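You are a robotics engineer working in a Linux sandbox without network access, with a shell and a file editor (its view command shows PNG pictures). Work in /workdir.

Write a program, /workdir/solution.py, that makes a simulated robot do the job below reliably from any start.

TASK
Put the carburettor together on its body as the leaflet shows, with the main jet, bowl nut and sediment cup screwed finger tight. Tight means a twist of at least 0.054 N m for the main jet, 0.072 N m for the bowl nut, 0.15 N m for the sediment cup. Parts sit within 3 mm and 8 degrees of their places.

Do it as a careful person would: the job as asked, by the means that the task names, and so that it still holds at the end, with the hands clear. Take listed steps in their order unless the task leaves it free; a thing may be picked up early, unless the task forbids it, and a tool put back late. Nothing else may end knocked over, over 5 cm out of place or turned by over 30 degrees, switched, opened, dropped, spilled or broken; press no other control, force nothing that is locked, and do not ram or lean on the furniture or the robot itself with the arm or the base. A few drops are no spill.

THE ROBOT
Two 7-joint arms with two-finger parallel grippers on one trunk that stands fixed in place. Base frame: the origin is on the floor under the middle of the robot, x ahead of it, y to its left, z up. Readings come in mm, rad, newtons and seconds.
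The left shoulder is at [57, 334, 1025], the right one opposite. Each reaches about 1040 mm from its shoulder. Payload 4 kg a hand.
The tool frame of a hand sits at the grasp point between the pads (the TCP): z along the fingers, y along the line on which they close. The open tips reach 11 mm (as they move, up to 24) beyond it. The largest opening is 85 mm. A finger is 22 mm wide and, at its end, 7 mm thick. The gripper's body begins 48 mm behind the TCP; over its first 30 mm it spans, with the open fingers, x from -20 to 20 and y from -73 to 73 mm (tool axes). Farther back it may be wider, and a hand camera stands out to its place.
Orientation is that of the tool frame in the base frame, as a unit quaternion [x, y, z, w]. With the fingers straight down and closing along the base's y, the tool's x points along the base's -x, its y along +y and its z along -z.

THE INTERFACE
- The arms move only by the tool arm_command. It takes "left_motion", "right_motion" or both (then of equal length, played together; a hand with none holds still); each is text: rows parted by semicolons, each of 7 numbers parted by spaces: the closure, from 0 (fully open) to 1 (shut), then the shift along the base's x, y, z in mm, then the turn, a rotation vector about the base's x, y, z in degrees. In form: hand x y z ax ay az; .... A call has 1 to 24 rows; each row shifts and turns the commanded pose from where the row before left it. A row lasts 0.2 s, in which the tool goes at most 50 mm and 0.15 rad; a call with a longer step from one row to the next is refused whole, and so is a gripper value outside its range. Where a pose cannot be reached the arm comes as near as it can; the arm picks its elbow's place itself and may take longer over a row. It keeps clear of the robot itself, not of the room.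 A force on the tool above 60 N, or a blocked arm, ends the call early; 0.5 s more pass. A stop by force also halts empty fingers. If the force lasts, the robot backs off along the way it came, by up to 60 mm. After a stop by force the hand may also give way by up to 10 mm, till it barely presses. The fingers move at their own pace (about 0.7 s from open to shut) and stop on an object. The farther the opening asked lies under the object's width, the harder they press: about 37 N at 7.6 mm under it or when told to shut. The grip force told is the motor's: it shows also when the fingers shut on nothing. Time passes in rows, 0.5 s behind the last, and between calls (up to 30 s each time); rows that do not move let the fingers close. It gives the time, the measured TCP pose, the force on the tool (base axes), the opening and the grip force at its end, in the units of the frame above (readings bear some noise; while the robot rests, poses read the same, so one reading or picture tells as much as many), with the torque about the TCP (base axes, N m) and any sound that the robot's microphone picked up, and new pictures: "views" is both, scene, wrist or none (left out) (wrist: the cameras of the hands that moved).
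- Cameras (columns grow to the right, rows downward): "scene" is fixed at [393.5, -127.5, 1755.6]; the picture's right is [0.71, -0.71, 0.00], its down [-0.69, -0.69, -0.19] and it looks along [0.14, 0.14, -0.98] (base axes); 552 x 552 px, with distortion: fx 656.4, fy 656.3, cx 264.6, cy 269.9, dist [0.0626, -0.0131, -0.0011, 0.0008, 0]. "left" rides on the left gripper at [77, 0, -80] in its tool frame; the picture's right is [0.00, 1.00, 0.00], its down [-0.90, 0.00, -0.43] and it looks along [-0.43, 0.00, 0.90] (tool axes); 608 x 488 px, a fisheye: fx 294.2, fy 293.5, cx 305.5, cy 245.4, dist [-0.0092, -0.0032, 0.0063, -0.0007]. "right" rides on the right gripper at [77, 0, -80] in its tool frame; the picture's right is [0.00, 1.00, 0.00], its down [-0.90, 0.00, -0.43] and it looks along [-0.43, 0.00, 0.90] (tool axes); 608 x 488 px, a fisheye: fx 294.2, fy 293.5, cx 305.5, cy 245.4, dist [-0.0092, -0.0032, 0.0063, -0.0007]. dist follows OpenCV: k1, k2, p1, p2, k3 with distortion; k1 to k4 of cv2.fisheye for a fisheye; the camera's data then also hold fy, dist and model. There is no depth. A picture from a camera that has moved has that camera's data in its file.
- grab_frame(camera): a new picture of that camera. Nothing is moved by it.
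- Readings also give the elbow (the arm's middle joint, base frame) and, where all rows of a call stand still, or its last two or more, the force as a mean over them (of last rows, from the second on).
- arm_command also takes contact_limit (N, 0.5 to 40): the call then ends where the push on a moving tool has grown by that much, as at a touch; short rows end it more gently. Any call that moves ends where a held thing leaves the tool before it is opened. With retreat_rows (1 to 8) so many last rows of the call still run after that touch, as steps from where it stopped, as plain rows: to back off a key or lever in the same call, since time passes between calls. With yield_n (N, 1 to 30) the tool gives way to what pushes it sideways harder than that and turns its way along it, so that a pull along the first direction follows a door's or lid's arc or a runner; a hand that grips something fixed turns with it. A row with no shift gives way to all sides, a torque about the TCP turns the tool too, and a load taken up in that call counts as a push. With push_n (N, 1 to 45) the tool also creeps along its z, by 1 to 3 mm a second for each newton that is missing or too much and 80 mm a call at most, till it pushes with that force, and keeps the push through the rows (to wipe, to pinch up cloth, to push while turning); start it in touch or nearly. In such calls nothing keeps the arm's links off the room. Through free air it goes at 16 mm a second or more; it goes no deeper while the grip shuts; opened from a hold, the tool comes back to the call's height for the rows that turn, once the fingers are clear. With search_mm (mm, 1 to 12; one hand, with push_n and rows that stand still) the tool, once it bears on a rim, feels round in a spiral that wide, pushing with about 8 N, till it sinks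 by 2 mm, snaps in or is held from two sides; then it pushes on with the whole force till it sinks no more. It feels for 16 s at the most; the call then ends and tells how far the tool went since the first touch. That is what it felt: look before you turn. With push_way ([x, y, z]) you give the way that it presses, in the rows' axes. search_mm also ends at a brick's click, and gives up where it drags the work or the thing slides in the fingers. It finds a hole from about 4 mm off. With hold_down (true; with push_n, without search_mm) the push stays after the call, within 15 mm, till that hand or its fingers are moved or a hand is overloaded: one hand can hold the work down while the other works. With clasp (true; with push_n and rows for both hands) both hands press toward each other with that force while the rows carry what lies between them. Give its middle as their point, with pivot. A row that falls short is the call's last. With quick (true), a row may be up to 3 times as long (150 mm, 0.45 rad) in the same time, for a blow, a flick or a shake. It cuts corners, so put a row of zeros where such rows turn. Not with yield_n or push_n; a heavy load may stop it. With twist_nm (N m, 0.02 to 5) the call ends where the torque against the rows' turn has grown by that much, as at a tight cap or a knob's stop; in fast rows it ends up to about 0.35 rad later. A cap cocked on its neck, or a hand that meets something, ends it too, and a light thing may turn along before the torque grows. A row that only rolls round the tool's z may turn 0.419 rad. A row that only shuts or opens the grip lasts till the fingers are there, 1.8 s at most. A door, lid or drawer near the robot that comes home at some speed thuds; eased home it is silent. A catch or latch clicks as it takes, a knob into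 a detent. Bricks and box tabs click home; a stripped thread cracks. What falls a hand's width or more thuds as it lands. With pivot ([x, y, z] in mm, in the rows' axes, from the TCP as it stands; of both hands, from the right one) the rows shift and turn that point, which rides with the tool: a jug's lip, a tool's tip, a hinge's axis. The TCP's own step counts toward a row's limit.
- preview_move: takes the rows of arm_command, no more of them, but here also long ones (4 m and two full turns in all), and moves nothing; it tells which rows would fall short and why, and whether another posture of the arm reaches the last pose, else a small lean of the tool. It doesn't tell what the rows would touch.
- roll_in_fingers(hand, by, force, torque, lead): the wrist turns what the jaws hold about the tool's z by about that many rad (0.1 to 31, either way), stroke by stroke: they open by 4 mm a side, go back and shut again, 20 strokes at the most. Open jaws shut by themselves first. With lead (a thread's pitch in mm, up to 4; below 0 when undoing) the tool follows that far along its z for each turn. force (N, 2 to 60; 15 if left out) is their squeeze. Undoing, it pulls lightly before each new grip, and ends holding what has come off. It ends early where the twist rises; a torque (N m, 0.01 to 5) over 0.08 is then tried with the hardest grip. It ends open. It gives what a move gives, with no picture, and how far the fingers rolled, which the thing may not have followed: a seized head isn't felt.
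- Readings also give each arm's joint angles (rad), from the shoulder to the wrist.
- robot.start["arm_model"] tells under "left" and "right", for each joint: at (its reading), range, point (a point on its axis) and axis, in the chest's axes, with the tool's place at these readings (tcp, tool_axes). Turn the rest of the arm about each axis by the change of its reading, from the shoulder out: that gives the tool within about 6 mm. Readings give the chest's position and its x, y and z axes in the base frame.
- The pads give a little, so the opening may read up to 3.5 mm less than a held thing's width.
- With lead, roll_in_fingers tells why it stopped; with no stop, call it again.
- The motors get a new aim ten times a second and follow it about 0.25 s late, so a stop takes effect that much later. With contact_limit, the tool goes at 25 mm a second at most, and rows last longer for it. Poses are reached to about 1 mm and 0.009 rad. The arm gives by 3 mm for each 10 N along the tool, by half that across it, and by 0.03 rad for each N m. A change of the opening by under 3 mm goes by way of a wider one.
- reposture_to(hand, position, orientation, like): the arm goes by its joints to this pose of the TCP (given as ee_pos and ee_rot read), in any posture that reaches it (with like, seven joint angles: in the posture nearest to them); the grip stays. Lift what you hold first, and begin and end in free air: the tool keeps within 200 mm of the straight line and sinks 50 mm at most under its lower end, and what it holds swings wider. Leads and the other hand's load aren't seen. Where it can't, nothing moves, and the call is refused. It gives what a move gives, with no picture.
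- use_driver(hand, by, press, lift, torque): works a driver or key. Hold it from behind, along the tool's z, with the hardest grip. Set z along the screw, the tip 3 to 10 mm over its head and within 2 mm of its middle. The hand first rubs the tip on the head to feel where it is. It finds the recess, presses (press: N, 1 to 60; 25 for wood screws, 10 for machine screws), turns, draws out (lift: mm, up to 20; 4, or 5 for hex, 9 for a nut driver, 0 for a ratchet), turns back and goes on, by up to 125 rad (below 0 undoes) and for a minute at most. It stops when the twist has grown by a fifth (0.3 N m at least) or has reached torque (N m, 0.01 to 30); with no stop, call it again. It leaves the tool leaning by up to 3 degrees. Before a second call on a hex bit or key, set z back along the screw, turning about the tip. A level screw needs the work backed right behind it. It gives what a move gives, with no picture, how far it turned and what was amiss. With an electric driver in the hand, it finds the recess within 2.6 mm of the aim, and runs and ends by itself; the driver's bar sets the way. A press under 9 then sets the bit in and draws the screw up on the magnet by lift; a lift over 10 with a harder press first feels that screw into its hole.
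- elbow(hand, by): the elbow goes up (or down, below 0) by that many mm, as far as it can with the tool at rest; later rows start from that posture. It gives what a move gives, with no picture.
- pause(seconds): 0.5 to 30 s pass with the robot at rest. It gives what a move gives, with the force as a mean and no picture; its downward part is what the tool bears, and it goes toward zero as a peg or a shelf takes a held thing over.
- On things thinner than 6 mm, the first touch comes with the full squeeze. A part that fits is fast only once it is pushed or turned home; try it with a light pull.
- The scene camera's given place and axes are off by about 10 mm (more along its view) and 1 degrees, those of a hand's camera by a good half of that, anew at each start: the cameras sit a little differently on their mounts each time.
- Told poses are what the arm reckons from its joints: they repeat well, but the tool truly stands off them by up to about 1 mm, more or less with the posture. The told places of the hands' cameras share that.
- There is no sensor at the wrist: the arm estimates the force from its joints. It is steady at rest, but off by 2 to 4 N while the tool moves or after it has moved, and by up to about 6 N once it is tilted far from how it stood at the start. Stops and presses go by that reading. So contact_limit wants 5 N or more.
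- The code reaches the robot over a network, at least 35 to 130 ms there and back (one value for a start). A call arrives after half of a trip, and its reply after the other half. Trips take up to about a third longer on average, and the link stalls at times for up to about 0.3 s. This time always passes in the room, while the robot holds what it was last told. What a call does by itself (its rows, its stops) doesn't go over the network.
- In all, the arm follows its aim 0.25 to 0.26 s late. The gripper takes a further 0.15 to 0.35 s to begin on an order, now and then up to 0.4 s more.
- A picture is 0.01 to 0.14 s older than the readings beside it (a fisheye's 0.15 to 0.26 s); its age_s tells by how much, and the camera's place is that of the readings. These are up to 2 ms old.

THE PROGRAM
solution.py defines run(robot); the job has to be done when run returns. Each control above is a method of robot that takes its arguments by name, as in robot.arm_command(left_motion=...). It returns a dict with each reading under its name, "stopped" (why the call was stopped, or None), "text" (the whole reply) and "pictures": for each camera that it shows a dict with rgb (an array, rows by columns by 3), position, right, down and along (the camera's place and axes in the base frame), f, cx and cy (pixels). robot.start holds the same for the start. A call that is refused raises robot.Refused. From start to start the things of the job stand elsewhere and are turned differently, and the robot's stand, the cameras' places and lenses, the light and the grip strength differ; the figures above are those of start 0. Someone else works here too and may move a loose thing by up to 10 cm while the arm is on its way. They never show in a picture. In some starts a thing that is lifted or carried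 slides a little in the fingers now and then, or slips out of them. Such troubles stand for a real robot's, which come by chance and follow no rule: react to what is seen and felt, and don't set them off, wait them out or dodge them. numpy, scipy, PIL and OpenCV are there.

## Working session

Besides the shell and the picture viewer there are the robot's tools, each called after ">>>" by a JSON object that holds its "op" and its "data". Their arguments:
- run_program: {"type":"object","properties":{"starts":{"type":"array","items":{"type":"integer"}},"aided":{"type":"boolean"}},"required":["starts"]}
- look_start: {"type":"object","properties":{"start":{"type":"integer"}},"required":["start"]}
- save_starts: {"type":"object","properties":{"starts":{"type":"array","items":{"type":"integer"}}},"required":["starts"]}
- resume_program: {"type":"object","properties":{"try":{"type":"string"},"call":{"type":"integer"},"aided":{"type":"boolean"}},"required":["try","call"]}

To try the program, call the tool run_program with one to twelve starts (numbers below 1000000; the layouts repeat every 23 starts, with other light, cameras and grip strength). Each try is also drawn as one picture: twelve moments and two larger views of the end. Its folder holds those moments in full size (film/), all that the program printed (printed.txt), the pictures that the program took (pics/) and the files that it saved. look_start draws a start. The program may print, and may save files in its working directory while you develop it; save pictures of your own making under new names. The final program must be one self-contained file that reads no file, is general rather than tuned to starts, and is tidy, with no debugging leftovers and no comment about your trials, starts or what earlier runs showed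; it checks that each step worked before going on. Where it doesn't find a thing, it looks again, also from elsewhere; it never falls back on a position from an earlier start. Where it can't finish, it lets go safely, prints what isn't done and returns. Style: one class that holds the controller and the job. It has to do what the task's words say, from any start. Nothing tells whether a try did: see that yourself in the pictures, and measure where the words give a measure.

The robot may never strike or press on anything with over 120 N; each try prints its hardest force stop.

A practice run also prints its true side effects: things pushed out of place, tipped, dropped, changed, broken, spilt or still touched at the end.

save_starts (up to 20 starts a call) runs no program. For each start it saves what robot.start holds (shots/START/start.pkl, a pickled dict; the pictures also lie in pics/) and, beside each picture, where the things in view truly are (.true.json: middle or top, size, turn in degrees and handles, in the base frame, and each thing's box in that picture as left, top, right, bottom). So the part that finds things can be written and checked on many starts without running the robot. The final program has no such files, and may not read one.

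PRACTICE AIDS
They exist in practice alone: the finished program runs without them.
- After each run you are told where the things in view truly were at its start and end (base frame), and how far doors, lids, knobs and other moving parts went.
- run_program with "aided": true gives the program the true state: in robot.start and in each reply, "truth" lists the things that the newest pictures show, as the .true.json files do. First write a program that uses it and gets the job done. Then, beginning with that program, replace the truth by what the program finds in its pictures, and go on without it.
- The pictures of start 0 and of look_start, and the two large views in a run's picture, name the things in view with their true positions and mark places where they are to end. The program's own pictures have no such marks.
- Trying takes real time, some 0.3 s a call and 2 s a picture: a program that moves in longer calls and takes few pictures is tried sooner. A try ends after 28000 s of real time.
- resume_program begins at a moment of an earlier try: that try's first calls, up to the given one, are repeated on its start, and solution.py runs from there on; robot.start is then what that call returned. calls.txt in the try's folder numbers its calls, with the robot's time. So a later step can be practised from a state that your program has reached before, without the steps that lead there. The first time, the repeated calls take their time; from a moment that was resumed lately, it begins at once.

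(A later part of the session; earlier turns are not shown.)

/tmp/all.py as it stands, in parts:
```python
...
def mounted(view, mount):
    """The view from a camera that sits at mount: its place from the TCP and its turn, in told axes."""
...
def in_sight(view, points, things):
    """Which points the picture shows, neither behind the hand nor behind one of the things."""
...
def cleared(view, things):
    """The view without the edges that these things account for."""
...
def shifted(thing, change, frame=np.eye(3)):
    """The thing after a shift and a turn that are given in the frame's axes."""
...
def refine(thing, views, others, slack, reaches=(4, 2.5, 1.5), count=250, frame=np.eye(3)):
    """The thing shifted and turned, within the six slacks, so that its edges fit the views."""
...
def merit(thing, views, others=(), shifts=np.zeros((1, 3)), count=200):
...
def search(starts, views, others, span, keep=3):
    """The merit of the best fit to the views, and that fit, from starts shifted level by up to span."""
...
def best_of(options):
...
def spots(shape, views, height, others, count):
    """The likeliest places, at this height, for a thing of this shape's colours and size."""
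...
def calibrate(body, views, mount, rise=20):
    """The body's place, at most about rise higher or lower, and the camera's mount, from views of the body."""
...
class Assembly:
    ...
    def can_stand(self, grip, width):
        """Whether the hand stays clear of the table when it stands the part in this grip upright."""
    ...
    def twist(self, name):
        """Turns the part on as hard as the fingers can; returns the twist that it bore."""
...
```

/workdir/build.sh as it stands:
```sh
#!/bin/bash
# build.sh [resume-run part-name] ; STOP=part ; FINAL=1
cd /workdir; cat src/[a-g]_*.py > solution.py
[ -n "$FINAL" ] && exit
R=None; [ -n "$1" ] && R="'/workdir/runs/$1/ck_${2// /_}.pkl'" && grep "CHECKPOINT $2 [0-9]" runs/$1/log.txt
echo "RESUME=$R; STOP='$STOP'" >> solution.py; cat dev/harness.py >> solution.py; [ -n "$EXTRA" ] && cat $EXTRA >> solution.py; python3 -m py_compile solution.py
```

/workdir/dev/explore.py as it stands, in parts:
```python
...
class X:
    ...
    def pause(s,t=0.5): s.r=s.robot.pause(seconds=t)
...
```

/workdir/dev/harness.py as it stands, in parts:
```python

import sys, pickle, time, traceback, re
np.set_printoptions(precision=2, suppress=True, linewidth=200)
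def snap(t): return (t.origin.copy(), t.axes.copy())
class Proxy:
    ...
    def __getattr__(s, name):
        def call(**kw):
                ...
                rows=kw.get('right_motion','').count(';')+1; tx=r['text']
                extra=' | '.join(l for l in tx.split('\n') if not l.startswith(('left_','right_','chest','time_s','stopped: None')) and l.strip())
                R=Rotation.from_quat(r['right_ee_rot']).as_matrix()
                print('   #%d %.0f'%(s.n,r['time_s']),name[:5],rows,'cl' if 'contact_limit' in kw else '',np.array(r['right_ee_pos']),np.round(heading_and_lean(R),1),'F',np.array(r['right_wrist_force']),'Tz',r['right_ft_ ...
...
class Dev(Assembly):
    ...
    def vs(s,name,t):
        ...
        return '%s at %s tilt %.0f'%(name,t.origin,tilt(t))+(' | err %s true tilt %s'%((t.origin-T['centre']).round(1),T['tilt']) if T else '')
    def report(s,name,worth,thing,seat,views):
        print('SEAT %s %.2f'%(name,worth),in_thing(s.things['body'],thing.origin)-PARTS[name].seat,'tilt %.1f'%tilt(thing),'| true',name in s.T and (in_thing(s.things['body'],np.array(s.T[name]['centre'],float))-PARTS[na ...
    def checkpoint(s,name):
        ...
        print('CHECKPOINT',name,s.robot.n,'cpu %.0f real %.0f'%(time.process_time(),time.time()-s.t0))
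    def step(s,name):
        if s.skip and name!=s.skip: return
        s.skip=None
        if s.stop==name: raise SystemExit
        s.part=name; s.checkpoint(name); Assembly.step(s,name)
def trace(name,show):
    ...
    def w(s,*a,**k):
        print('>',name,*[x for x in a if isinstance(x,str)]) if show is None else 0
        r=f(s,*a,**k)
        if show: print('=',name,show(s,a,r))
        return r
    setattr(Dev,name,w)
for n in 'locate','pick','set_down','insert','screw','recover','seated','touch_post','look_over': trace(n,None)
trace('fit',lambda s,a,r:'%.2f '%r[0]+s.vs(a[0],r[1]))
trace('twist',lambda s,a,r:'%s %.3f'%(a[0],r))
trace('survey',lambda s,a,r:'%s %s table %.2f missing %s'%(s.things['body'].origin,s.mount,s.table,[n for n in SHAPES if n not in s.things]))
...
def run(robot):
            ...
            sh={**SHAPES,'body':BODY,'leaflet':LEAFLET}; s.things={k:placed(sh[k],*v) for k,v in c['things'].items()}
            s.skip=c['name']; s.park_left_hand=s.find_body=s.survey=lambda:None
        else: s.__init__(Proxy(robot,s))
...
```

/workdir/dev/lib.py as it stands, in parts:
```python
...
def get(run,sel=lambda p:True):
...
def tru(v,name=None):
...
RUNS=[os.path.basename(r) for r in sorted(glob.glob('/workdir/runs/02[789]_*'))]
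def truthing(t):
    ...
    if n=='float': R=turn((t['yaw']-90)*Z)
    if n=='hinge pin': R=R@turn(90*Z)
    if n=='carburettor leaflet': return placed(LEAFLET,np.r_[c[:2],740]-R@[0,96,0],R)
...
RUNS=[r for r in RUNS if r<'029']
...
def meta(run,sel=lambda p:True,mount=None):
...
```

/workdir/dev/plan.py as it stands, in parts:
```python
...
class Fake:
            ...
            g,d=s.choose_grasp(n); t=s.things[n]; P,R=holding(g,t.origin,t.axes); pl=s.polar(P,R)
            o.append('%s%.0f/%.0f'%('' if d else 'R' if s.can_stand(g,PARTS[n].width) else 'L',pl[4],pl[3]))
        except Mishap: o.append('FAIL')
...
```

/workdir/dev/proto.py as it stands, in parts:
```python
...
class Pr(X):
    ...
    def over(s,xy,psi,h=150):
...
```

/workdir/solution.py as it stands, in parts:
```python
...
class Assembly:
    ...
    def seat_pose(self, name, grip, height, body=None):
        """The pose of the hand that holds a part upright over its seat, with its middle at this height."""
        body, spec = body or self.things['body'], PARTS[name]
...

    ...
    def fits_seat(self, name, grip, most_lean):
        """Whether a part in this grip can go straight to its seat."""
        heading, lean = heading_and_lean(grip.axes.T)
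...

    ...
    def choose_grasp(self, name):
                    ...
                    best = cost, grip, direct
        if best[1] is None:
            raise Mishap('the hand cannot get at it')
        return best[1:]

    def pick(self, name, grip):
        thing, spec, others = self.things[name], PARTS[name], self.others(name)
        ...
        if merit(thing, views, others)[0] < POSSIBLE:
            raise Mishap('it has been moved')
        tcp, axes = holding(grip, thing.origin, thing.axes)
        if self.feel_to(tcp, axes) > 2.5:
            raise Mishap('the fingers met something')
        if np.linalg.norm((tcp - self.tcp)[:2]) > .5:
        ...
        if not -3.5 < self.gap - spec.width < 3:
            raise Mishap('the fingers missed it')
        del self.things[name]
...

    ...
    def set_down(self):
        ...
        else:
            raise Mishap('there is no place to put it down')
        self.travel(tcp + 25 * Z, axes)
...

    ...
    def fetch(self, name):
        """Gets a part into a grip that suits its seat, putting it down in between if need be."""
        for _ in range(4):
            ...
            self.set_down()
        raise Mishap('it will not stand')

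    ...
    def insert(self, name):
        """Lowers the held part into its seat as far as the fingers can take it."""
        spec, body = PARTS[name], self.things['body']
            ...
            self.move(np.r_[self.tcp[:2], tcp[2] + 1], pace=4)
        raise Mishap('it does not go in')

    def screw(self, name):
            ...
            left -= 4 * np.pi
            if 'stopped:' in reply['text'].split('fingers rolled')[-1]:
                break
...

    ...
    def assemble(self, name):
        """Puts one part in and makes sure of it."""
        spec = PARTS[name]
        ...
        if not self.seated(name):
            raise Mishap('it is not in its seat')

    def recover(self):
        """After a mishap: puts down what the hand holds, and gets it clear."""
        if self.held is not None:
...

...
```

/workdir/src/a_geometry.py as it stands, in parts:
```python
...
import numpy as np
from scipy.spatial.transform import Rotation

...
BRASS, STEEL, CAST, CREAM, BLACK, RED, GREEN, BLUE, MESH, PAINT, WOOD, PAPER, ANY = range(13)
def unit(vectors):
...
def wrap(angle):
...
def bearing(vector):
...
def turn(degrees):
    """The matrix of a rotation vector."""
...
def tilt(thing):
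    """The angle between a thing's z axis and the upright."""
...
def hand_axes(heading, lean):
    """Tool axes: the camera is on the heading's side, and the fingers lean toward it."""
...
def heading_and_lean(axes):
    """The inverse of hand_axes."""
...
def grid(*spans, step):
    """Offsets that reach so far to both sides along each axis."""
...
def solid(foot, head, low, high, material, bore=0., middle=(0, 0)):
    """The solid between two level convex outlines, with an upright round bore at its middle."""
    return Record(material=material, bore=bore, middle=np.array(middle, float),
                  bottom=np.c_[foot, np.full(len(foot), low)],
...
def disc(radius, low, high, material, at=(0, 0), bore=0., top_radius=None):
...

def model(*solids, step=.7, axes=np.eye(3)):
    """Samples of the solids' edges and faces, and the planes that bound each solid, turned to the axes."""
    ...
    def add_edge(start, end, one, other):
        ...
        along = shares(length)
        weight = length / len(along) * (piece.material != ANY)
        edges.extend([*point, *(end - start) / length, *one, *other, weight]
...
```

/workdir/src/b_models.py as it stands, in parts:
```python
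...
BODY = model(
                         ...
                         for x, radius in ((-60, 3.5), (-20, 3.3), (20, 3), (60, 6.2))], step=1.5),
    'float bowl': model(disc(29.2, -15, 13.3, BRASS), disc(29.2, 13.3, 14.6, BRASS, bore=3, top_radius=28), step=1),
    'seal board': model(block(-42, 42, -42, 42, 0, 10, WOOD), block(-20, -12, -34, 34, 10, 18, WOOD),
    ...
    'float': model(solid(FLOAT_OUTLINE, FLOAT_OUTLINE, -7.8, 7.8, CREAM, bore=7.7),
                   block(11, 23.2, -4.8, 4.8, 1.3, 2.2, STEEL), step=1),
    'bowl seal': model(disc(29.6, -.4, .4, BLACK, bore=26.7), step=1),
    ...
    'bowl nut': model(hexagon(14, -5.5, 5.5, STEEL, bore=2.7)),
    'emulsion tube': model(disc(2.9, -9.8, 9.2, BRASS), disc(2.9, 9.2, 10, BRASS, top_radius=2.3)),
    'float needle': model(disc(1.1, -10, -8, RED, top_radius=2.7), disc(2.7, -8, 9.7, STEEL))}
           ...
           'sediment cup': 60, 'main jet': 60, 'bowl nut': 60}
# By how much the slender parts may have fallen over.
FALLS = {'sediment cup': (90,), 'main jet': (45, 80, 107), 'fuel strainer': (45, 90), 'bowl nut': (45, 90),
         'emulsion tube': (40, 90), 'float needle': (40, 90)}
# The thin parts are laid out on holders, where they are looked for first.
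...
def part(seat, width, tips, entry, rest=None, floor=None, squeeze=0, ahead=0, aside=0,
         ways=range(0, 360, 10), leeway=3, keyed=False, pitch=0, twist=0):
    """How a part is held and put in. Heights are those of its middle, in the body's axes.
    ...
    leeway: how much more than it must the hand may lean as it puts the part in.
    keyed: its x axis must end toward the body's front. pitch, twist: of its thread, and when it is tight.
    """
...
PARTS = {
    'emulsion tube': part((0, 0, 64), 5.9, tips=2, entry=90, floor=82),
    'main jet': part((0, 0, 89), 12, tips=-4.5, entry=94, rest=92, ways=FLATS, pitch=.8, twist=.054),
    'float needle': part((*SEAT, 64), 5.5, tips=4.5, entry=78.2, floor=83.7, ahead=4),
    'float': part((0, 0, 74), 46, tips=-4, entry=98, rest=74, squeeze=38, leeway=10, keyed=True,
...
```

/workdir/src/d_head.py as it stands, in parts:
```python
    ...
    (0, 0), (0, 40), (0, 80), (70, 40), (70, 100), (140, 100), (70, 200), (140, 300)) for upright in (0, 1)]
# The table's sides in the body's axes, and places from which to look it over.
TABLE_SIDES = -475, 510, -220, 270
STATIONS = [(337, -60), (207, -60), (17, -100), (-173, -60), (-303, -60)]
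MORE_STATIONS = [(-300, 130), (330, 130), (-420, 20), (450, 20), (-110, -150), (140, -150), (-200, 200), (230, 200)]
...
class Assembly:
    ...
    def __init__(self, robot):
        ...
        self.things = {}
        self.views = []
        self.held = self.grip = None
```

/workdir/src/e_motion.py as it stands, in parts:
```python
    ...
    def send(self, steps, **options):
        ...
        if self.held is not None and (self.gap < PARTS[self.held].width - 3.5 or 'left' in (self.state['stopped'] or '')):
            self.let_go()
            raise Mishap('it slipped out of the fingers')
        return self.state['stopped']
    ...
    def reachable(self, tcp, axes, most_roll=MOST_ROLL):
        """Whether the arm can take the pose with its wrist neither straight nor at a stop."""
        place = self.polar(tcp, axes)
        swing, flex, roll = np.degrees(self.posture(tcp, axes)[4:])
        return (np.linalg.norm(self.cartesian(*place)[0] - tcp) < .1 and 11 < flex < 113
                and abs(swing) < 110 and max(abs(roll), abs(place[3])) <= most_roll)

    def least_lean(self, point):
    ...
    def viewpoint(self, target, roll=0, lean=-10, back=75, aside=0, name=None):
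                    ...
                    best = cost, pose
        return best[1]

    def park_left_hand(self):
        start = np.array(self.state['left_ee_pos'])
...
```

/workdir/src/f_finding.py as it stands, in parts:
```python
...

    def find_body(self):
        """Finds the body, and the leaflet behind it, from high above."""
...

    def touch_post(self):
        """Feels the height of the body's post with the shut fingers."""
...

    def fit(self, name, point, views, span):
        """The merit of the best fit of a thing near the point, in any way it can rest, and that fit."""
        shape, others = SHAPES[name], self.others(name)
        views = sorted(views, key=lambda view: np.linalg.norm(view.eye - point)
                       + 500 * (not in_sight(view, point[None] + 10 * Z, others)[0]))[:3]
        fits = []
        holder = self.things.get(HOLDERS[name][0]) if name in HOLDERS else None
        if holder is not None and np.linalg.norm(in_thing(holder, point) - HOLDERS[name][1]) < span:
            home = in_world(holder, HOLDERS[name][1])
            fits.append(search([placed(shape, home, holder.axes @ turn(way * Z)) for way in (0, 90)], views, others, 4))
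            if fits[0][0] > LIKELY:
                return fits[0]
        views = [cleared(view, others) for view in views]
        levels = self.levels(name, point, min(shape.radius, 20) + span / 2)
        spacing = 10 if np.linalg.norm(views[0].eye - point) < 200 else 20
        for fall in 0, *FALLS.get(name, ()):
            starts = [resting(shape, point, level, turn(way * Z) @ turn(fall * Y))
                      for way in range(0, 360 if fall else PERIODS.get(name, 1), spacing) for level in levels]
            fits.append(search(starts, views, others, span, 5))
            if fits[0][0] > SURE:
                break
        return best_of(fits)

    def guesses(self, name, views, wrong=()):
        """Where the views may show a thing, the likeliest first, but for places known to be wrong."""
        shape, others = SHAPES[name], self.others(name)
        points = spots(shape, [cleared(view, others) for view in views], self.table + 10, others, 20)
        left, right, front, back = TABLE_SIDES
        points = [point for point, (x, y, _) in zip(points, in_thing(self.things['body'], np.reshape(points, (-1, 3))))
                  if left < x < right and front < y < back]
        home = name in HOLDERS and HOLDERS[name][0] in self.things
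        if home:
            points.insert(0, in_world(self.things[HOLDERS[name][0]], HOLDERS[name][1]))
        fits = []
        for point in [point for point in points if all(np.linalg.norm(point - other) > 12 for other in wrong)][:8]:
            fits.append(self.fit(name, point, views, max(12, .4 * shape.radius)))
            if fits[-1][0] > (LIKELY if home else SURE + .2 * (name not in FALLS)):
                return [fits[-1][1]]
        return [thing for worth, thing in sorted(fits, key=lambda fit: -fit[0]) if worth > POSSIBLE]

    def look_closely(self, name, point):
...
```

View /workdir/v/a.png

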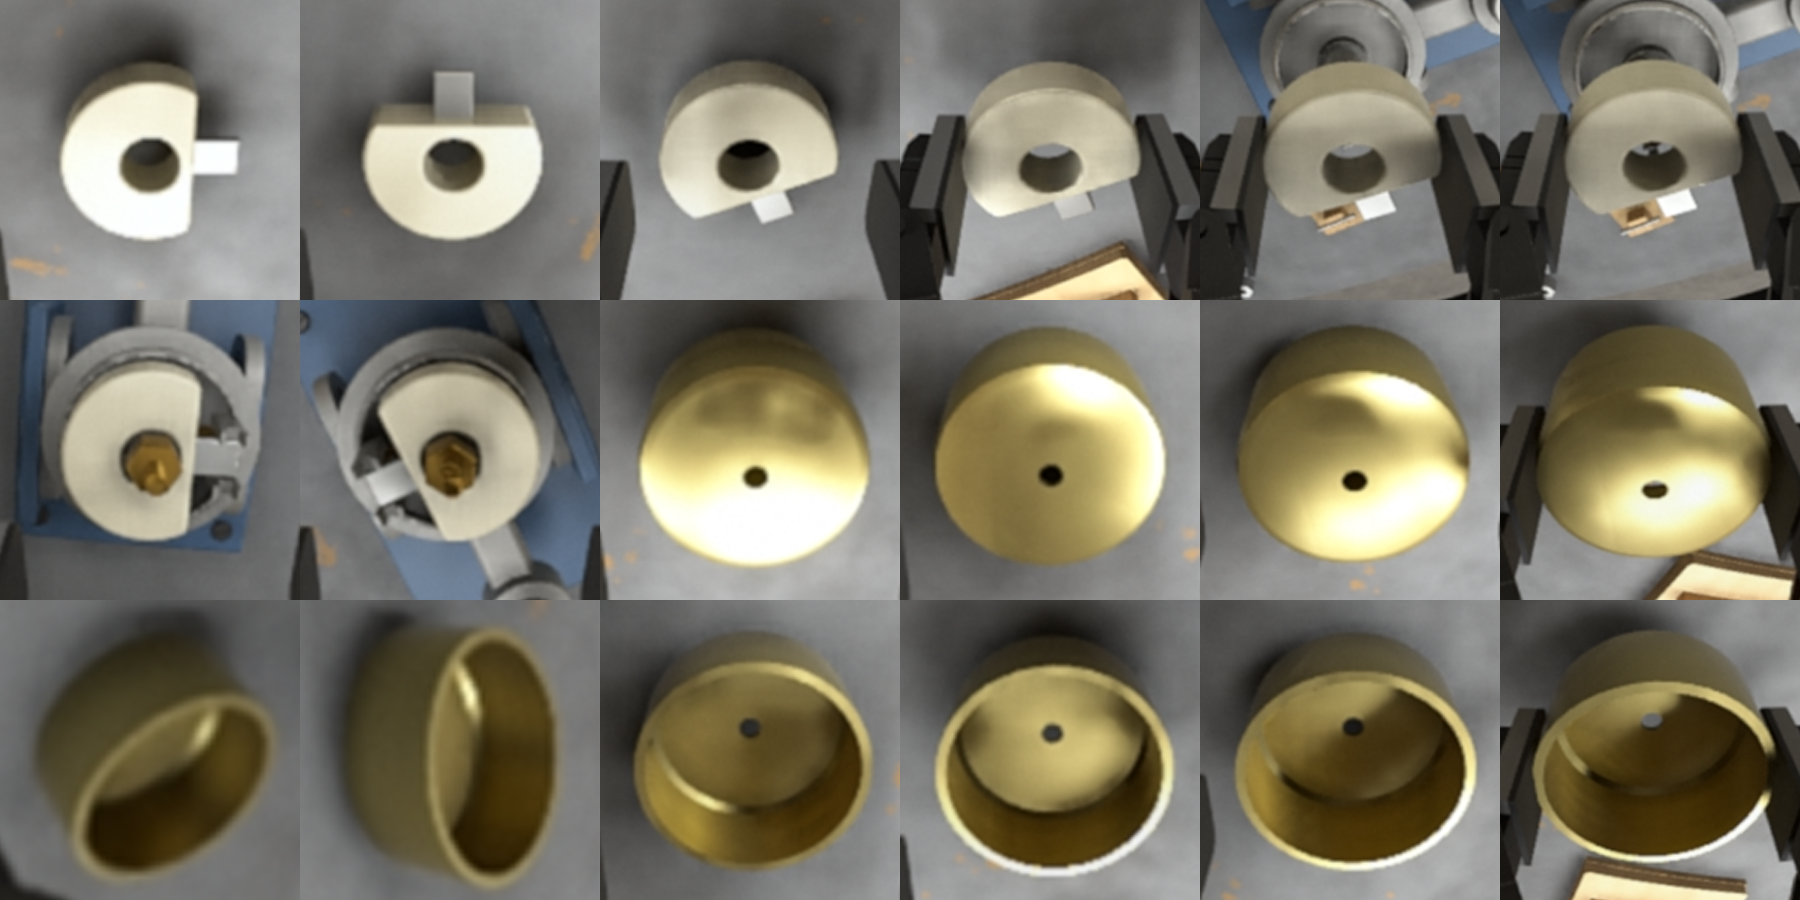

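```bash
cd /workdir && cp -r src old/src_029 && python3 - <<'E'
def sub(f,*pairs):
    s=open('src/'+f).read()
    for a,b in pairs:
        assert s.count(a)==1,(f,a,s.count(a))
        s=s.replace(a,b)
    open('src/'+f,'w').write(s)
sub('a_geometry.py',
("    return Record(material=material, bore=bore, middle=np.array(middle, float),","    return Record(material=material, bore=bore, middle=np.array(middle, float), weight=float(material != ANY),"),
("def model(*solids,",'''def telling(piece, weight):
    """A solid whose edges count for more than their length, since they tell which way up a thing is."""
    piece.weight = weight
    return piece


def model(*solids,'''),
("weight = length / len(along) * (piece.material != ANY)","weight = length / len(along) * piece.weight"))
sub('b_models.py',
("""    'float bowl': model(disc(29.2, -15, 13.3, BRASS), disc(29.2, 13.3, 14.6, BRASS, bore=3, top_radius=28), step=1),""",
"""    'float bowl': model(disc(29.2, -14.9, 13.3, BRASS), disc(29.2, 13.3, 14.6, BRASS, top_radius=28),
                        disc(27, -15, -14.9, BRASS), telling(disc(2.8, 14.6, 14.7, BRASS), 4), step=1),"""),
("block(11, 23.2, -4.8, 4.8, 1.3, 2.2, STEEL), step=1)","telling(block(11, 23.2, -4.8, 4.8, 1.3, 2.2, STEEL), 3), step=1)"),
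("""# By how much the slender parts may have fallen over.
FALLS = {'sediment cup': (90,), 'main jet': (45, 80, 107), 'fuel strainer': (45, 90), 'bowl nut': (45, 90),
         'emulsion tube': (40, 90), 'float needle': (40, 90)}""",
"""# By how much the parts may have fallen over; by less than 60 they lean on something.
FALLS = {'float bowl': (180, 90, 20), 'float': (180, -90, 20), 'bowl seal': (12,), 'sediment cup': (180, 90, 45),
         'main jet': (107, 80, 45), 'fuel strainer': (90, 45), 'bowl nut': (90, 45), 'emulsion tube': (90, 40),
         'float needle': (90, 40)}"""),
("ways=range(0, 360, 10), leeway=3, keyed=False, pitch=0, twist=0):","ways=range(0, 360, 10), leeway=3, within=.4, keyed=False, pitch=0, twist=0):"),
("    keyed: its x","    within: how exactly it is brought over its seat.\n    keyed: its x"),
("entry=90, floor=82)","entry=90, floor=82, within=.25)"),
("floor=83.7, ahead=4)","floor=83.7, ahead=4, within=.2)"))
sub('e_motion.py',
("""        place = self.polar(tcp, axes)
        swing, flex, roll = np.degrees(self.posture(tcp, axes)[4:])
        return (np.linalg.norm(self.cartesian(*place)[0] - tcp) < .1 and 11 < flex < 113
                and abs(swing) < 110 and max(abs(roll), abs(place[3])) <= most_roll)""",
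"""        place = self.polar(tcp, axes)
        span = np.linalg.norm(tcp - self.hand_length * axes[:, 2] - self.shoulder)
        swing, flex, roll = np.degrees(self.posture(tcp, axes)[4:])
        return (place[0] > LEAST_RADIUS - .1 and span < self.links.sum() - 3.9 and 11 < flex < 113
                and abs(swing) < 110 and max(abs(roll), abs(place[3])) <= most_roll)"""),
("""        return best[1]

    def park""","""        if best[1] is None:
            raise Mishap('the hand cannot look there')
        return best[1]

    def park"""),
("""            self.let_go()
            raise Mishap('it slipped out of the fingers')""","""            name = self.held
            self.let_go()
            self.things[name].origin[2] = self.table + 10
            raise Mishap('it slipped out of the fingers')"""))
sub('d_head.py',("        self.views = []\n","        self.failures = []\n"))
s=open('src/f_finding.py').read()
a=s.index("    def find_body"); b=s.index("    def touch_post")
s=s[:a]+'''    def spot_body(self, views):
        """The merit of the body's best fit to the views, and that fit."""
        attitudes = [turn(way * Z) for way in range(0, 360, 15)]
        return best_of([(0, None)] + [
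            search([placed(BODY, point - axes @ [17, 0, 6], axes) for axes in attitudes], views, [], 50, 5)
            for point in spots(PLATE, views, self.table + 6, [], 4)])

    def spot_leaflet(self, views):
        """The merit of the best fit of the leaflet, which stands behind the body, and that fit."""
        body = self.things['body']
        starts = [placed(LEAFLET, in_world(body, [x, 95, 0]), body.axes) for x in range(-180, 181, 60)]
        return search([search(starts, views, [body], 60, 4)[1]], views, [body], 15)

    def find_body(self):
        """Finds the body and the leaflet from high above: first anywhere, then from in front of them."""
        height = self.table + 320
        self.move(np.r_[self.tcp[:2], max(self.tcp[2], height)])
        for azimuth, lean in (5, 20), (-35, 20), (45, 20), (20, 35), (-20, 35), (0, 0):
            self.travel(*self.cartesian(330, azimuth, height, 0, lean))
            worth, body = self.spot_body([self.picture()])
            if worth > LIKELY:
                away = (body.origin - self.shoulder)[:2]
                self.travel(*self.cartesian(np.linalg.norm(away) - 250, bearing(away), height, 0, 25))
                views = [self.picture()]
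                worth, body = self.spot_body(views)
            if worth > LIKELY:
                self.things['body'] = body
                self.things['leaflet'] = self.spot_leaflet(views)[1]
                return
        raise Mishap('the body is not to be seen')

    def survey(self):
        """Learns where the camera sits on the hand, how high the body stands and where all things are."""
        middle = in_world(self.things['body'], [17, 0, 55])
        views = [self.look(middle, roll, lean, 85, aside) for roll, lean, aside in (
            (0, 10, 0), (-75, 30, 45), (-150, -10, -20), (0, -20, -55), (75, 30, -45), (150, -10, 20))]
        body, mount = calibrate(self.things['body'], views, self.mount)
        if merit(body, [mounted(view, mount) for view in views])[0] < LIKELY:
            raise Mishap('the body does not look as it should')
        self.things['body'], self.mount = body, mount
        self.touch_post()
        self.open_to(85)
        views += [self.look_over(station) for station in STATIONS]
        body, self.mount = calibrate(self.things['body'], views, self.mount, rise=0)
        views = [mounted(view, self.mount) for view in views]
        self.things = {'body': body}
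        self.things['leaflet'] = self.spot_leaflet(views)[1]
        for name in SHAPES:
            self.guess(name, views)

'''+s[b:]
a=s.index("    def fit(")
s=s[:a]+'''    def fit(self, name, point, views, span):
        """The merit of the best fit of a thing near the point, in any way it can rest, and that fit."""
        shape, others = SHAPES[name], self.others(name)
        views = sorted(views, key=lambda view: np.linalg.norm(view.eye - point)
                       + 500 * (not in_sight(view, point[None] + 10 * Z, others)[0]))[:3]
        fits = []
        holder = self.things.get(HOLDERS[name][0]) if name in HOLDERS else None
        if holder is not None and np.linalg.norm(in_thing(holder, point) - HOLDERS[name][1]) < span:
            home = in_world(holder, HOLDERS[name][1])
            fits.append(search([placed(shape, home, holder.axes @ turn(way * Z)) for way in (0, 90)], views, others, 4))
            if fits[0][0] > LIKELY:
                return fits[0]
        views = [cleared(view, others) for view in views]
        levels = self.levels(name, point, min(shape.radius, 20) + span / 2)
        spacing = 10 if np.linalg.norm(views[0].eye - point) < 200 else 20
        props = self.obstacles(name)
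        props = props[np.linalg.norm(props - point, axis=1) < shape.radius + span]
        for fall in 0, *FALLS.get(name, ()):
            leaning = 0 < fall < 60
            if fall % 180 and (best_of(fits)[0] > SURE or leaning and not len(props)):
                continue
            starts = [resting(shape, point, level, turn(way * Z) @ turn(fall * Y)) for level in levels
                      for way in range(0, 360 if fall % 180 else PERIODS.get(name, 1), spacing)]
            worth, thing = search(starts, views, others, span, 5)
            if not leaning or KDTree(props).query(in_world(thing, shape.points))[0].min() < 2.5:
                fits.append((worth, thing))
        if name not in PARTS:
            starts = [shifted(fits[0][1], np.r_[0, 0, 0, (half + way) * Z]) for half in (0, 180) for way in range(-12, 13, 4)]
            fits.append(search(starts, views, others, 15, 5))
        return best_of(fits)

    def guesses(self, name, views, wrong=(), on_body=False):
        """Where the views may show a thing, the likeliest first, but for places known to be wrong."""
        shape, others = SHAPES[name], self.others(name)
        plain = [cleared(view, others) for view in views]
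        points = []
        home = name in HOLDERS and HOLDERS[name][0] in self.things
        if home:
            points.append(in_world(self.things[HOLDERS[name][0]], HOLDERS[name][1]))
        for height, (left, right, front, back), count in SEARCH_LEVELS[0 if on_body else -1:]:
            found = np.reshape(spots(shape, plain, self.table + height, others, 20), (-1, 3))
            points += [point for point, (x, y, _) in zip(found, in_thing(self.things['body'], found))
                       if left < x < right and front < y < back
                       and all(np.linalg.norm(point - other) > 12 for other in wrong)][:count]
        fits = []
        for point in points:
            fits.append(self.fit(name, point, views, max(12, .4 * shape.radius)))
            if fits[-1][0] > (LIKELY if home else SURE + .2 * (name not in PARTS)):
                return [fits[-1][1]]
        return [thing for worth, thing in sorted(fits, key=lambda fit: -fit[0])
                if worth > POSSIBLE and all(np.linalg.norm(thing.origin - other) > 6 for other in wrong)]

    def guess(self, name, views):
        """Notes a thing at the likeliest place that the views show, if there is any."""
        for thing in self.guesses(name, views)[:1]:
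            self.things[name] = thing

    def look_closely(self, name, guess):
        """Looks at a guess from two sides and notes the part if it is there; returns the views."""
        roll = self.polar(self.tcp, self.axes)[3]
        views = [self.look(guess.origin, side * np.copysign(40, roll), -5, 70, name=name) for side in (1, -1)]
        if name in HOLDERS:
            self.refit(HOLDERS[name][0], views)
        fits, others = [self.fit(name, guess.origin, views, 10)], self.others(name)
        for start in guess, fits[0][1]:
            askew = refine(start, views, others, [2, 2, 2, 6, 6, 6])
            fits.append((merit(askew, views, others)[0] - 4 * DOUBT, askew))
        worth, thing = best_of(fits)
        if worth > LIKELY:
            self.things[name] = thing
        return views

    def refit(self, name, views):
        """Brings a holder up to date, or looks for it anew if the views do not show it where it was."""
        thing = self.things.pop(name, None)
        worth, thing = (0, None) if thing is None else search([thing], views, self.others(), 4)
        if worth > SURE:
            self.things[name] = thing
        else:
            self.guess(name, views)
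            if name not in self.things and thing is not None:
                self.things[name] = thing

    def locate(self, name):
        """Finds a part where it was last seen, else near there, else anywhere on the table."""
        self.open_to(max(self.gap, 60))
        wrong = [place for place in self.failures if (np.linalg.norm(self.failures - place, axis=1) < 8).sum() > 1]
        guesses = [self.things.pop(name)] if name in self.things else []
        stations, views = MORE_STATIONS + STATIONS, []
        for last in guesses:
            near = in_thing(self.things['body'], last.origin)[:2]
            stations = [near] + sorted(stations, key=lambda station: np.linalg.norm(station - near))
        for station in *stations, None:
            for guess in guesses:
                if all(np.linalg.norm(guess.origin - place) > 6 for place in wrong):
                    views += self.look_closely(name, guess)
                    if name in self.things:
                        return
                    wrong.append(guess.origin)
            if station is not None:
                views = views[-2:] + [self.look_over(station)]
                if name in HOLDERS and HOLDERS[name][0] not in self.things:
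                    self.guess(HOLDERS[name][0], views)
                guesses = self.guesses(name, views, wrong, on_body=True)[:2]
        raise Mishap('it is not to be found')
'''
open('src/f_finding.py','w').write(s)
sub('a_geometry.py',("from scipy.spatial.transform","from scipy.spatial import KDTree\nfrom scipy.spatial.transform"))
sub('d_head.py',("""# The table's sides in the body's axes, and places from which to look it over.
TABLE_SIDES = -475, 510, -220, 270
""","""# Where a part may lie, on the body and on the table: the height, the sides in the body's axes, and
# how many spots are tried there. Then places from which to look the table over.
SEARCH_LEVELS = (95, (-35, 35, -35, 35), 1), (65, (-35, 85, -35, 35), 2), (10, (-475, 510, -220, 270), 8)
"""))
E
cat > src/g_job.py <<'E'

    # ---- taking and carrying parts ----

    def seat_pose(self, name, grip, height, body=None):
        """The pose of the hand that holds a part upright over its seat, with its middle at this height."""
        body, spec = body or self.things['body'], PARTS[name]
        spin = bearing(body.axes[:, 1]) - (180 if spec.keyed else heading_and_lean(grip.axes.T)[0])
        return holding(grip, in_world(body, [*spec.seat[:2], height]), turn(spin * Z))

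    def seat_lean(self, name):
        spec = PARTS[name]
        return self.least_lean([spec.seat[0], spec.seat[1] - spec.ahead, spec.entry + spec.tips + 12])

    def fits_seat(self, name, grip, most_lean):
        """Whether a part in this grip can go straight to its seat."""
        heading, lean = heading_and_lean(grip.axes.T)
        return (abs(lean) < most_lean + .5 and (not PARTS[name].keyed or abs(wrap(heading - 180)) < 25)
                and self.reachable(*self.seat_pose(name, grip, PARTS[name].entry + 10)))

    def landing(self, grip, width):
        """The fewest quarter turns off upright in which a gripped part can be set down, and the hand's axes for it."""
        for quarters in 0, 1, -1, 2:
            axes = turn(90 * quarters * grip.axes[1]) @ grip.axes.T
            foot = resting(grip.shape, np.zeros(2), self.table, axes @ grip.axes)
            if self.over_table(*holding(grip, foot.origin, foot.axes), width) > -.5 - .08 * width:
                return abs(quarters), axes
        return 3, self.axes

    def grasps(self, name):
        """Ways to take a part, the handiest first: a cost, the hand's heading and lean, and the hold."""
        thing, spec = self.things[name], PARTS[name]
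        level = not 15 < tilt(thing) < 165
        headings = bearing(thing.axes[:, 0 if level else 2]) + np.array(spec.ways if level else (0, 180))
        azimuth = bearing(thing.origin - self.shoulder)
        lowest = thing.shape.points[:, 2].min() + .8
        holds = [(0, spec.tips, spec.ahead), (3, max(spec.tips, lowest), spec.ahead)]
        holds += [(8 + abs(ahead) + abs(raised), spec.tips + raised, ahead)
                  for raised in (-6, -3, 0, 3, 6) for ahead in (0, -4, 4, -8, 8) if name not in HOLDERS]
        return sorted((cost + (tilt(thing) < 15) * abs(lean) + abs(wrap(heading - azimuth)) / 40, heading, lean, tips, ahead, side)
                      for heading in headings for lean in LEANS for cost, tips, ahead in holds
                      for side in {spec.aside, -spec.aside})

    def choose_grasp(self, name):
        """The best grip to take a part in, and whether it can go straight to its seat then."""
        thing, spec = self.things[name], PARTS[name]
        most_lean = self.seat_lean(name) + spec.leeway
        bottom, top = np.percentile(thing.shape.points[:, 2], [0, 100])
        points = self.obstacles(name)
        points = points[np.linalg.norm(points - thing.origin, axis=1) < 350]
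        points = np.vstack([points[::5], points[np.linalg.norm(points - thing.origin, axis=1) < 45], np.zeros(3)])
        best = np.inf, None, None
        for cost, heading, lean, tips, ahead, side in self.grasps(name):
            if cost >= best[0]:
                break
            axes = hand_axes(heading, lean)
            tcp = in_world(thing, tips * Z) - axes @ [ahead, side, fingertip(spec.width)]
            if abs(lean) > 15:
                tcp += max(0, .7 - self.over_table(tcp, axes, spec.width)) / axes[2, 0] * axes[:, 0]
            grip = grip_on(thing, tcp, axes)
            spine = in_world(grip, np.arange(bottom, top, .25)[:, None] * Z)
            overlap = ((abs(spine[:, 0]) < 11) & (spine[:, 2] < fingertip(spec.width) + .01)).sum() / 4
            if self.over_table(tcp, axes, spec.width) < .5 or overlap < min(3.5, (top - bottom) / 3):
                continue
            usual = ahead == spec.ahead and tips in (spec.tips, max(spec.tips, bottom + .8))
            direct = name == 'hinge pin' or usual and self.fits_seat(name, grip, most_lean)
            if not direct:
                quarters = self.landing(grip, spec.width)[0]
                cost += 40 + 2 * max(0, 6 - overlap) + 70 * quarters + abs(lean) * (quarters >= round(tilt(thing) / 90) > 0)
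            poses = [(tcp - back * axes[:, 2], axes) for back in (0, 12, 25)] + [(tcp + 25 * Z, axes)]
            if cost < best[0] and all(self.reachable(*pose) for pose in poses):
                room = min(self.room(*pose, gap, points) for pose, gap in
                           [(poses[0], spec.width), (poses[3], spec.width)] + [(pose, spec.width + PLAY) for pose in poses[:3]])
                cost += 5 * max(0, 4 - room)
                if room > .4 and cost < best[0]:
                    best = cost, grip, direct
        if best[1] is None:
            raise Mishap('the hand cannot get at it')
        return best[1:]

    def pick(self, name, grip):
        thing, spec, others = self.things[name], PARTS[name], self.others(name)
        tcp, axes = holding(grip, thing.origin, thing.axes)
        depths = in_world(grip, grip.shape.points)[:, 2] - fingertip(spec.width)
        back = 8 - depths.min()
        self.travel(tcp - (back + 12) * axes[:, 2], axes)
        self.open_to(spec.width + PLAY)
        self.move(tcp - back * axes[:, 2], axes)
        views = [self.picture()]
        thing = refine(thing, views, others, [1, 1, 0, 0, 0, 2])
        if merit(thing, views, others)[0] < POSSIBLE:
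            raise Mishap('it has been moved')
        tcp, axes = holding(grip, thing.origin, thing.axes)
        if self.feel_to(tcp, axes) > 2.5:
            raise Mishap('the fingers met something')
        if np.linalg.norm((tcp - self.tcp)[:2]) > .5:
            self.move(np.r_[tcp[:2], self.tcp[2]])
        if depths.min() > -3 and np.ptp(grip.shape.points[:, 2]) < 4:
            # A flat part is only caught by fingertips that stand on what it lies on.
            self.feel_to(self.tcp - 5 * Z)
        self.open_to(spec.squeeze)
        self.note(self.robot.pause(seconds=.5))
        if not -3.5 < self.gap - spec.width < 3:
            raise Mishap('the fingers missed it')
        del self.things[name]
        self.held, self.grip = name, grip_on(thing, self.tcp, self.axes)
        self.grip.origin[1] = grip.origin[1]
        spine = self.grip.axes[:, 2]
        self.grip.axes = turn(np.degrees(np.cross(spine, unit(spine * [1, 0, 1])))) @ self.grip.axes
        if name == 'hinge pin':
            self.grip.axes = hand_axes(180, self.seat_lean(name)).T
        self.move(self.tcp + 6 * Z, pace=2)
        self.move(self.tcp + 19 * Z, pace=7)

    def see_grip(self):
        """Learns from a picture how the part sits in the fingers now; returns the picture."""
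        views, others = [self.picture()], self.others()
        expected = carried(self.grip, self.tcp, self.axes)
        thing = refine(expected, views, others, [1, .2, .1, .3, 1.5, 1], frame=self.axes)
        slides = [refine(shifted(expected, np.r_[0, 0, along, 0, pitch, 0], self.axes), views, others,
                         [1, .2, 2, .3, 5, 1], count=120, frame=self.axes)
                  for along in range(-6, 13, 3) for pitch in (-15, 0, 15)]
        worth, slid = best_of([(merit(slide, views, others)[0], slide) for slide in slides])
        has_slid = worth > max(LIKELY, merit(thing, views, others)[0] + .1)
        self.grip = grip_on(slid if has_slid else thing, self.tcp, self.axes)
        if has_slid:
            raise Mishap('it has slid in the fingers')
        return views[0]

    def set_down(self):
        """Puts the held part on a free place in easy reach, as near to upright as the grip allows."""
        grip, attitude = self.grip, self.landing(self.grip, self.gap)[1]
        heading = heading_and_lean(attitude)[0]
        points, body = self.obstacles()[::5], self.things['body']
        options = []
        for point in in_world(body, grid(380, 100, 0, step=20.) + [17, -70, 0]):
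            space = np.linalg.norm((points - point)[:, :2], axis=1).min() - grip.shape.radius
            cost = (max(0, 50 - space) * 3 + np.linalg.norm((point - self.tcp)[:2]) / 10
                    + max(0, abs(np.linalg.norm((point - self.shoulder)[:2]) - 490) - 130))
            options += [(cost + abs(abs(roll) - 90) / 3, point, roll) for roll in range(-150, 151, 30) if space > 15]
        for _, point, roll in sorted(options, key=lambda option: option[0]):
            axes = turn((bearing(point - self.shoulder) + roll - heading) * Z) @ attitude
            thing = resting(grip.shape, point, self.table, axes @ grip.axes)
            tcp = holding(grip, thing.origin, thing.axes)[0]
            if all(self.reachable(place, axes) and self.room(place, axes, self.gap + PLAY, points) > 10
                   for place in (tcp, tcp + 25 * Z, tcp - 30 * axes[:, 2])):
                break
        else:
            raise Mishap('there is no place to put it down')
        self.travel(tcp + 25 * Z, axes)
        self.feel_to(tcp - 8 * Z, axes)
        self.release(PLAY)
        self.move(self.tcp - 30 * axes[:, 2], pace=6)

    def release(self, play):
        self.let_go()
        self.open_to(self.gap + play)

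    def fetch(self, name):
        """Gets a part into a grip that suits its seat, putting it down in between if need be."""
        for _ in range(TRIES):
            self.locate(name)
            self.failures.append(self.things[name].origin)
            grip, direct = self.choose_grasp(name)
            self.pick(name, grip)
            self.failures.pop()
            self.see_grip()
            if direct:
                return
            self.set_down()
        raise Mishap('it will not stand')

    # ---- putting parts in ----

    def insert(self, name):
        """Lowers the held part into its seat as far as the fingers can take it."""
        spec, body = PARTS[name], self.things['body']
        self.travel(*self.seat_pose(name, self.grip, spec.entry + HOVER))
        for attempt, offset in enumerate([0 * X, 0 * X, .7 * X, -.7 * X, .7 * Y, -.7 * Y]):
            for height in (8, 1.2) if attempt == 0 else (1.2,):
                view = self.see_grip()
                covers = self.others('body') + [carried(self.grip, self.tcp, self.axes)]
                body = refine(body, [view], covers, [1, 1, 0, 0, 0, 0], count=900)
                tcp, axes = self.seat_pose(name, self.grip, spec.entry + height, body)
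                if self.feel_to(tcp + offset, axes) > 2.5:
                    raise Mishap('it met something over its seat')
            foot = in_world(self.grip, self.grip.shape.points[:, 2].min() * Z)
            self.steer(tcp + offset, axes, foot * [not spec.aside, not spec.aside, 1], spec.within)
            if spec.floor:
                depth = self.over_table(self.tcp, self.axes, self.gap) - spec.floor
                short = self.feel_to(self.tcp - depth * Z) if depth > .7 else 0
            else:
                self.feel_to(self.tcp - (spec.entry + 3.2 - spec.rest) * Z)
                short = carried(self.grip, self.tcp, self.axes).origin[2] - self.table - spec.rest
            if short < 1.3:
                return
            self.move(np.r_[self.tcp[:2], tcp[2] + 1], pace=4)
        raise Mishap('it does not go in')

    def roll(self, name, turns):
        """Rolls a part along its thread, keeping the fingers on its axis; returns what stopped that, if anything."""
        spec = PARTS[name]
        axis = self.tcp + fingertip(spec.width) * self.axes[:, 2]
        for _ in range(int(abs(turns) / 2) + 1):
            reply = self.robot.roll_in_fingers(hand='right', by=np.copysign(4 * np.pi, turns), force=15,
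                                               torque=1.7 * spec.twist, lead=np.copysign(spec.pitch, turns))
            self.note(reply)
            self.closure = float(np.clip(1 - self.gap / 85, 0, 1))
            reason = reply['text'].split('fingers rolled')[-1].partition('stopped:')[2]
            if reason:
                return reason
            self.move(np.r_[(axis - fingertip(spec.width) * self.axes[:, 2])[:2], self.tcp[2]])
        return None

    def screw(self, name):
        """Screws the held part down, and then on with the hardest grip; returns whether it bore its twist."""
        spec = PARTS[name]
        self.let_go()
        self.roll(name, 1.2 * (spec.rest - spec.seat[2]) / spec.pitch + 1)
        return self.tighten(name)

    def tighten(self, name):
        spec = PARTS[name]
        self.open_to(0)
        self.send([np.r_[0, 0, 0, 6 * self.axes[:, 2]]] * 7)
        self.open_to(spec.width + PLAY)
        return True

    def seated(self, name):
        """Whether pictures show the part in its seat. It is noted as they show it."""
        spec, body, others = PARTS[name], self.things['body'], self.others(name)
        seat = self.things[name] = placed(SHAPES[name], in_world(body, spec.seat), body.axes @ turn(-90 * Z))
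        if name == 'emulsion tube':
            view = self.look(in_world(body, 80 * Z), 0, 30, 70)
            return True
        starts = [shifted(seat, np.r_[rise * Z, spin * Z]) for rise in (0, 2.5, 5, 9)
                  for spin in (range(0, 60, 15) if PERIODS.get(name) == 60 else [0])]
        views = []
        for roll in -70, 70, 0:
            views.append(self.look(seat.origin, roll, 10, 70, name=name))
            fits = [refine(start, views, others, [.5, .5, 1, 2, 2, 5]) for start in starts]
            worth, thing = best_of([(merit(fit, views, others)[0], fit) for fit in fits])
            self.report(name, worth, thing, seat, views)
            if worth > LIKELY and np.linalg.norm(thing.origin - seat.origin) < 1.6 and tilt(thing) < 7 and (len(views) > 1 or worth > SURE):
                return True
        self.things[name] = thing
        return False

    def assemble(self, name):
        """Puts one part in and makes sure of it."""
        spec = PARTS[name]
        self.fetch(name)
        self.insert(name)
        if spec.pitch:
            self.screw(name)
        else:
            self.release(4 if spec.floor else 8)
        self.move(self.tcp + 35 * Z, pace=7)
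        if not self.seated(name):
            raise Mishap('it is not in its seat')

    def recover(self):
        """After a mishap: puts down what the hand holds, and gets it clear."""
        for _ in range(TRIES):
            try:
                if self.held is None:
                    self.open_to(self.gap + 4)
                    self.move(self.tcp - 30 * self.axes[:, 2], pace=7)
                else:
                    self.move(self.tcp + 25 * Z * (self.tcp[2] < self.table + 150), pace=7)
                    self.set_down()
                return
            except (Mishap, self.robot.Refused) as mishap:
                print(f'While making room: {mishap}')

    def persist(self, what, deed, *arguments):
        """Whether a deed succeeds within a few tries."""
        self.failures = []
        for _ in range(2 * TRIES):
            try:
                deed(*arguments)
                return True
            except (Mishap, self.robot.Refused) as mishap:
                print(f'{what}: {mishap}')
                self.recover()
        return False

    def prepare(self):
        self.things = {}
        self.find_body()
        self.survey()

    def run(self):
        self.park_left_hand()
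        left = list(PARTS)
        if self.persist('survey', self.prepare):
            while left and self.persist(left[0], self.assemble, left[0]):
                left.pop(0)
        self.move(self.tcp + 80 * Z)
        print('Not put in: ' + ', '.join(left) if left else 'The carburettor is together.')


def run(robot):
    Assembly(robot).run()
E
python3 - <<'E'
s=open('/workdir/dev/harness.py').read()
s=s.replace("""    def step(s,name):
        if s.skip and name!=s.skip: return
        s.skip=None
        if s.stop==name: raise SystemExit
        s.part=name; s.checkpoint(name); Assembly.step(s,name)""","""    def persist(s,name,*a):
        if s.skip and name!=s.skip: return True
        s.skip=None
        s.part=name; s.checkpoint(name)
        if s.stop==name: raise SystemExit
        return Assembly.persist(s,name,*a)
    def recover(s):
        s.mishaps=getattr(s,'mishaps',0)+1
        if s.mishaps>MAXM: raise SystemExit
        print('> recover'); Assembly.recover(s)""")
s=s.replace("'screw','recover',","'screw',").replace("trace('twist',lambda s,a,r:'%s %.3f'%(a[0],r))","trace('tighten',lambda s,a,r:'%s %s'%(a[0],r))\ntrace('spot_body',lambda s,a,r:'%.2f %s'%(r[0],r[1] and r[1].origin))\ntrace('spot_leaflet',lambda s,a,r:'%.2f %s true %s'%(r[0],in_world(r[1],[0,96,133]),s.T.get('carburettor leaflet',{}).get('centre')))")
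s=s.replace("import sys, pickle","MAXM=6\nimport sys, pickle").replace("s.park_left_hand=s.find_body=s.survey=lambda:None","s.park_left_hand=lambda:None")
s=s.replace("extra=' | '.join(l for l in tx.split('\\n') if not l.startswith(('left_','right_',","extra=' | '.join(l for l in tx.split('\\n') if not l.startswith(('left_','right_','right joints',")
s=s.replace("""        r=f(s,*a,**k)
""","""        try: r=f(s,*a,**k)
        except Mishap:
            if name=='see_grip' and s.held: print('= SLID',s.grip.origin,np.round(s.grip.axes[:,2]*57.3,1)[:2],s.vs(s.held,carried(s.grip,s.tcp,s.axes)))
            raise
""")
s=s.replace("def report(s,name,worth,thing,seat,views):\n","def report(s,name,worth,thing,seat,views):\n")
open('/workdir/dev/harness.py','w').write(s)
s=open('/workdir/dev/plan.py').read()
s=s.replace("'R' if s.can_stand(g,PARTS[n].width) else 'L'","'RLUX'[s.landing(g,PARTS[n].width)[0]]")
open('/workdir/dev/plan.py','w').write(s)
E
./build.sh; cd dev; cat > t1.py <<'E'
from lib import *
from plan import Fake
s=Assembly(Fake(18)); V=meta('029_start18',lambda p:p['part'] in('float','float bowl') and 'look_closely' in p['stack'])
for a,b in zip(V[::2],V[1::2]):
    n=a.p['part']; T=b.p['truth'][n]; s.things=dict(b.things); s.table=s.things['body'].origin[2]; o=s.others(n); W=[cleared(v,o) for v in (a,b)]
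    print(n,T['tilt'],[round(search([resting(SHAPES[n],T['centre'],s.table,turn(w*Z)@turn(f*Y)) for w in range(0,PERIODS.get(n,1),10)],W,o,10,5)[0],2) for f in (0,180)])
for run in RUNS:
  for n in 'float','float bowl':
    V,body=get(run,lambda p:p['tag']==n); 
    if len(V)<2: continue
    T=tru(V[0]); print(run,n,[round(search([resting(SHAPES[n],T['centre'],body.origin[2],turn(w*Z)@turn(f*Y)) for w in range(0,PERIODS.get(n,1),10)],V[:2],[body],10,5)[0],2) for f in (0,180)],end='; ')
print()
s=Assembly(Fake(13)); V=meta('029_start13',lambda p:p['n']<52 and 'survey' in p['stack']); s.things={'body':V[-1].things['body']}; s.table=s.things['body'].origin[2]
w,s.things['leaflet']=s.spot_leaflet(V); print(w,s.things['leaflet'].origin); T=V[-1].p['truth']
for n in SHAPES:
    t0=time.time(); s.guess(n,V); print(n,n in s.things and (s.things[n].origin-T[n]['centre']).round(1),n in s.things and round(tilt(s.things[n])),'%.0fs'%(time.time()-t0),end='; ')
E
python3 t1.py
```

```text
float 0 [np.float64(0.58), np.float64(0.44)]
float bowl 0 [np.float64(0.46), np.float64(0.36)]
float bowl 180 [np.float64(0.39), np.float64(0.41)]
float bowl 180 [np.float64(0.42), np.float64(0.44)]
027_start1 float [np.float64(0.53), np.float64(0.5)]; 027_start1 float bowl [np.float64(0.5), np.float64(0.4)]; 027_start8 float [np.float64(0.55), np.float64(0.47)]; 027_start8 float bowl [np.float64(0.4), np.float64(0.31)]; 028_start0 float [np.float64(0.56), np.float64(0.54)]; 028_start0 float bowl [np.float64(0.1), np.float64(0.07)]; 028_start11 float [np.float64(0.52), np.float64(0.33)]; 028_start11 float bowl [np.float64(0.41), np.float64(0.33)]; 028_start15 float [np.float64(0.52), np.float64(0.43)]; 028_start15 float bowl [np.float64(0.46), np.float64(0.35)]; 028_start16 float [np.float64(0.51),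 np.float64(0.42)]; 028_start16 float bowl [np.float64(0.49), np.float64(0.43)]; 028_start20 float [np.float64(0.54), np.float64(0.44)]; 028_start20 float bowl [np.float64(0.49), np.float64(0.42)]; 028_start9 float [np.float64(0.43), np.float64(0.38)]; 028_start9 float bowl [np.float64(0.42), np.float64(0.37)]; 
0.5004885893877702 [757.26  30.3  740.41]
jet board [ 0.1 -0.2 -9.7] 0 6s; float bowl [-0.5 -0.3  0.2] 0 1s; seal board [-0.4 -0.6 -8.6] 0 2s; notched rest [-0.5 -0.7 -6.7] 0 6s; float [ 0.6 -0.4  0.1] 0 3s; bowl seal [-0.3 -0.3  0.5] 0 1s; cup seal [-0.5  0.4  0.3] 0 1s; fibre washer [0.5 0.3 0.4] 0 2s; hinge pin [-0.8 -1.   0.3] 0 4s; sediment cup [ 0.3 -0.4  0.8] 0 2s; main jet [-0.6  0.1  0.2] 0 25s; fuel strainer [ 376.9 -208.1    1.2] 90 16s; bowl nut [ 0.2 -0.5  0.8] 0 3s; emulsion tube [-0.2 -0.5  0.1] 0 16s; float needle [ 49.7 185.9  -1.1] 39 17s; 
```

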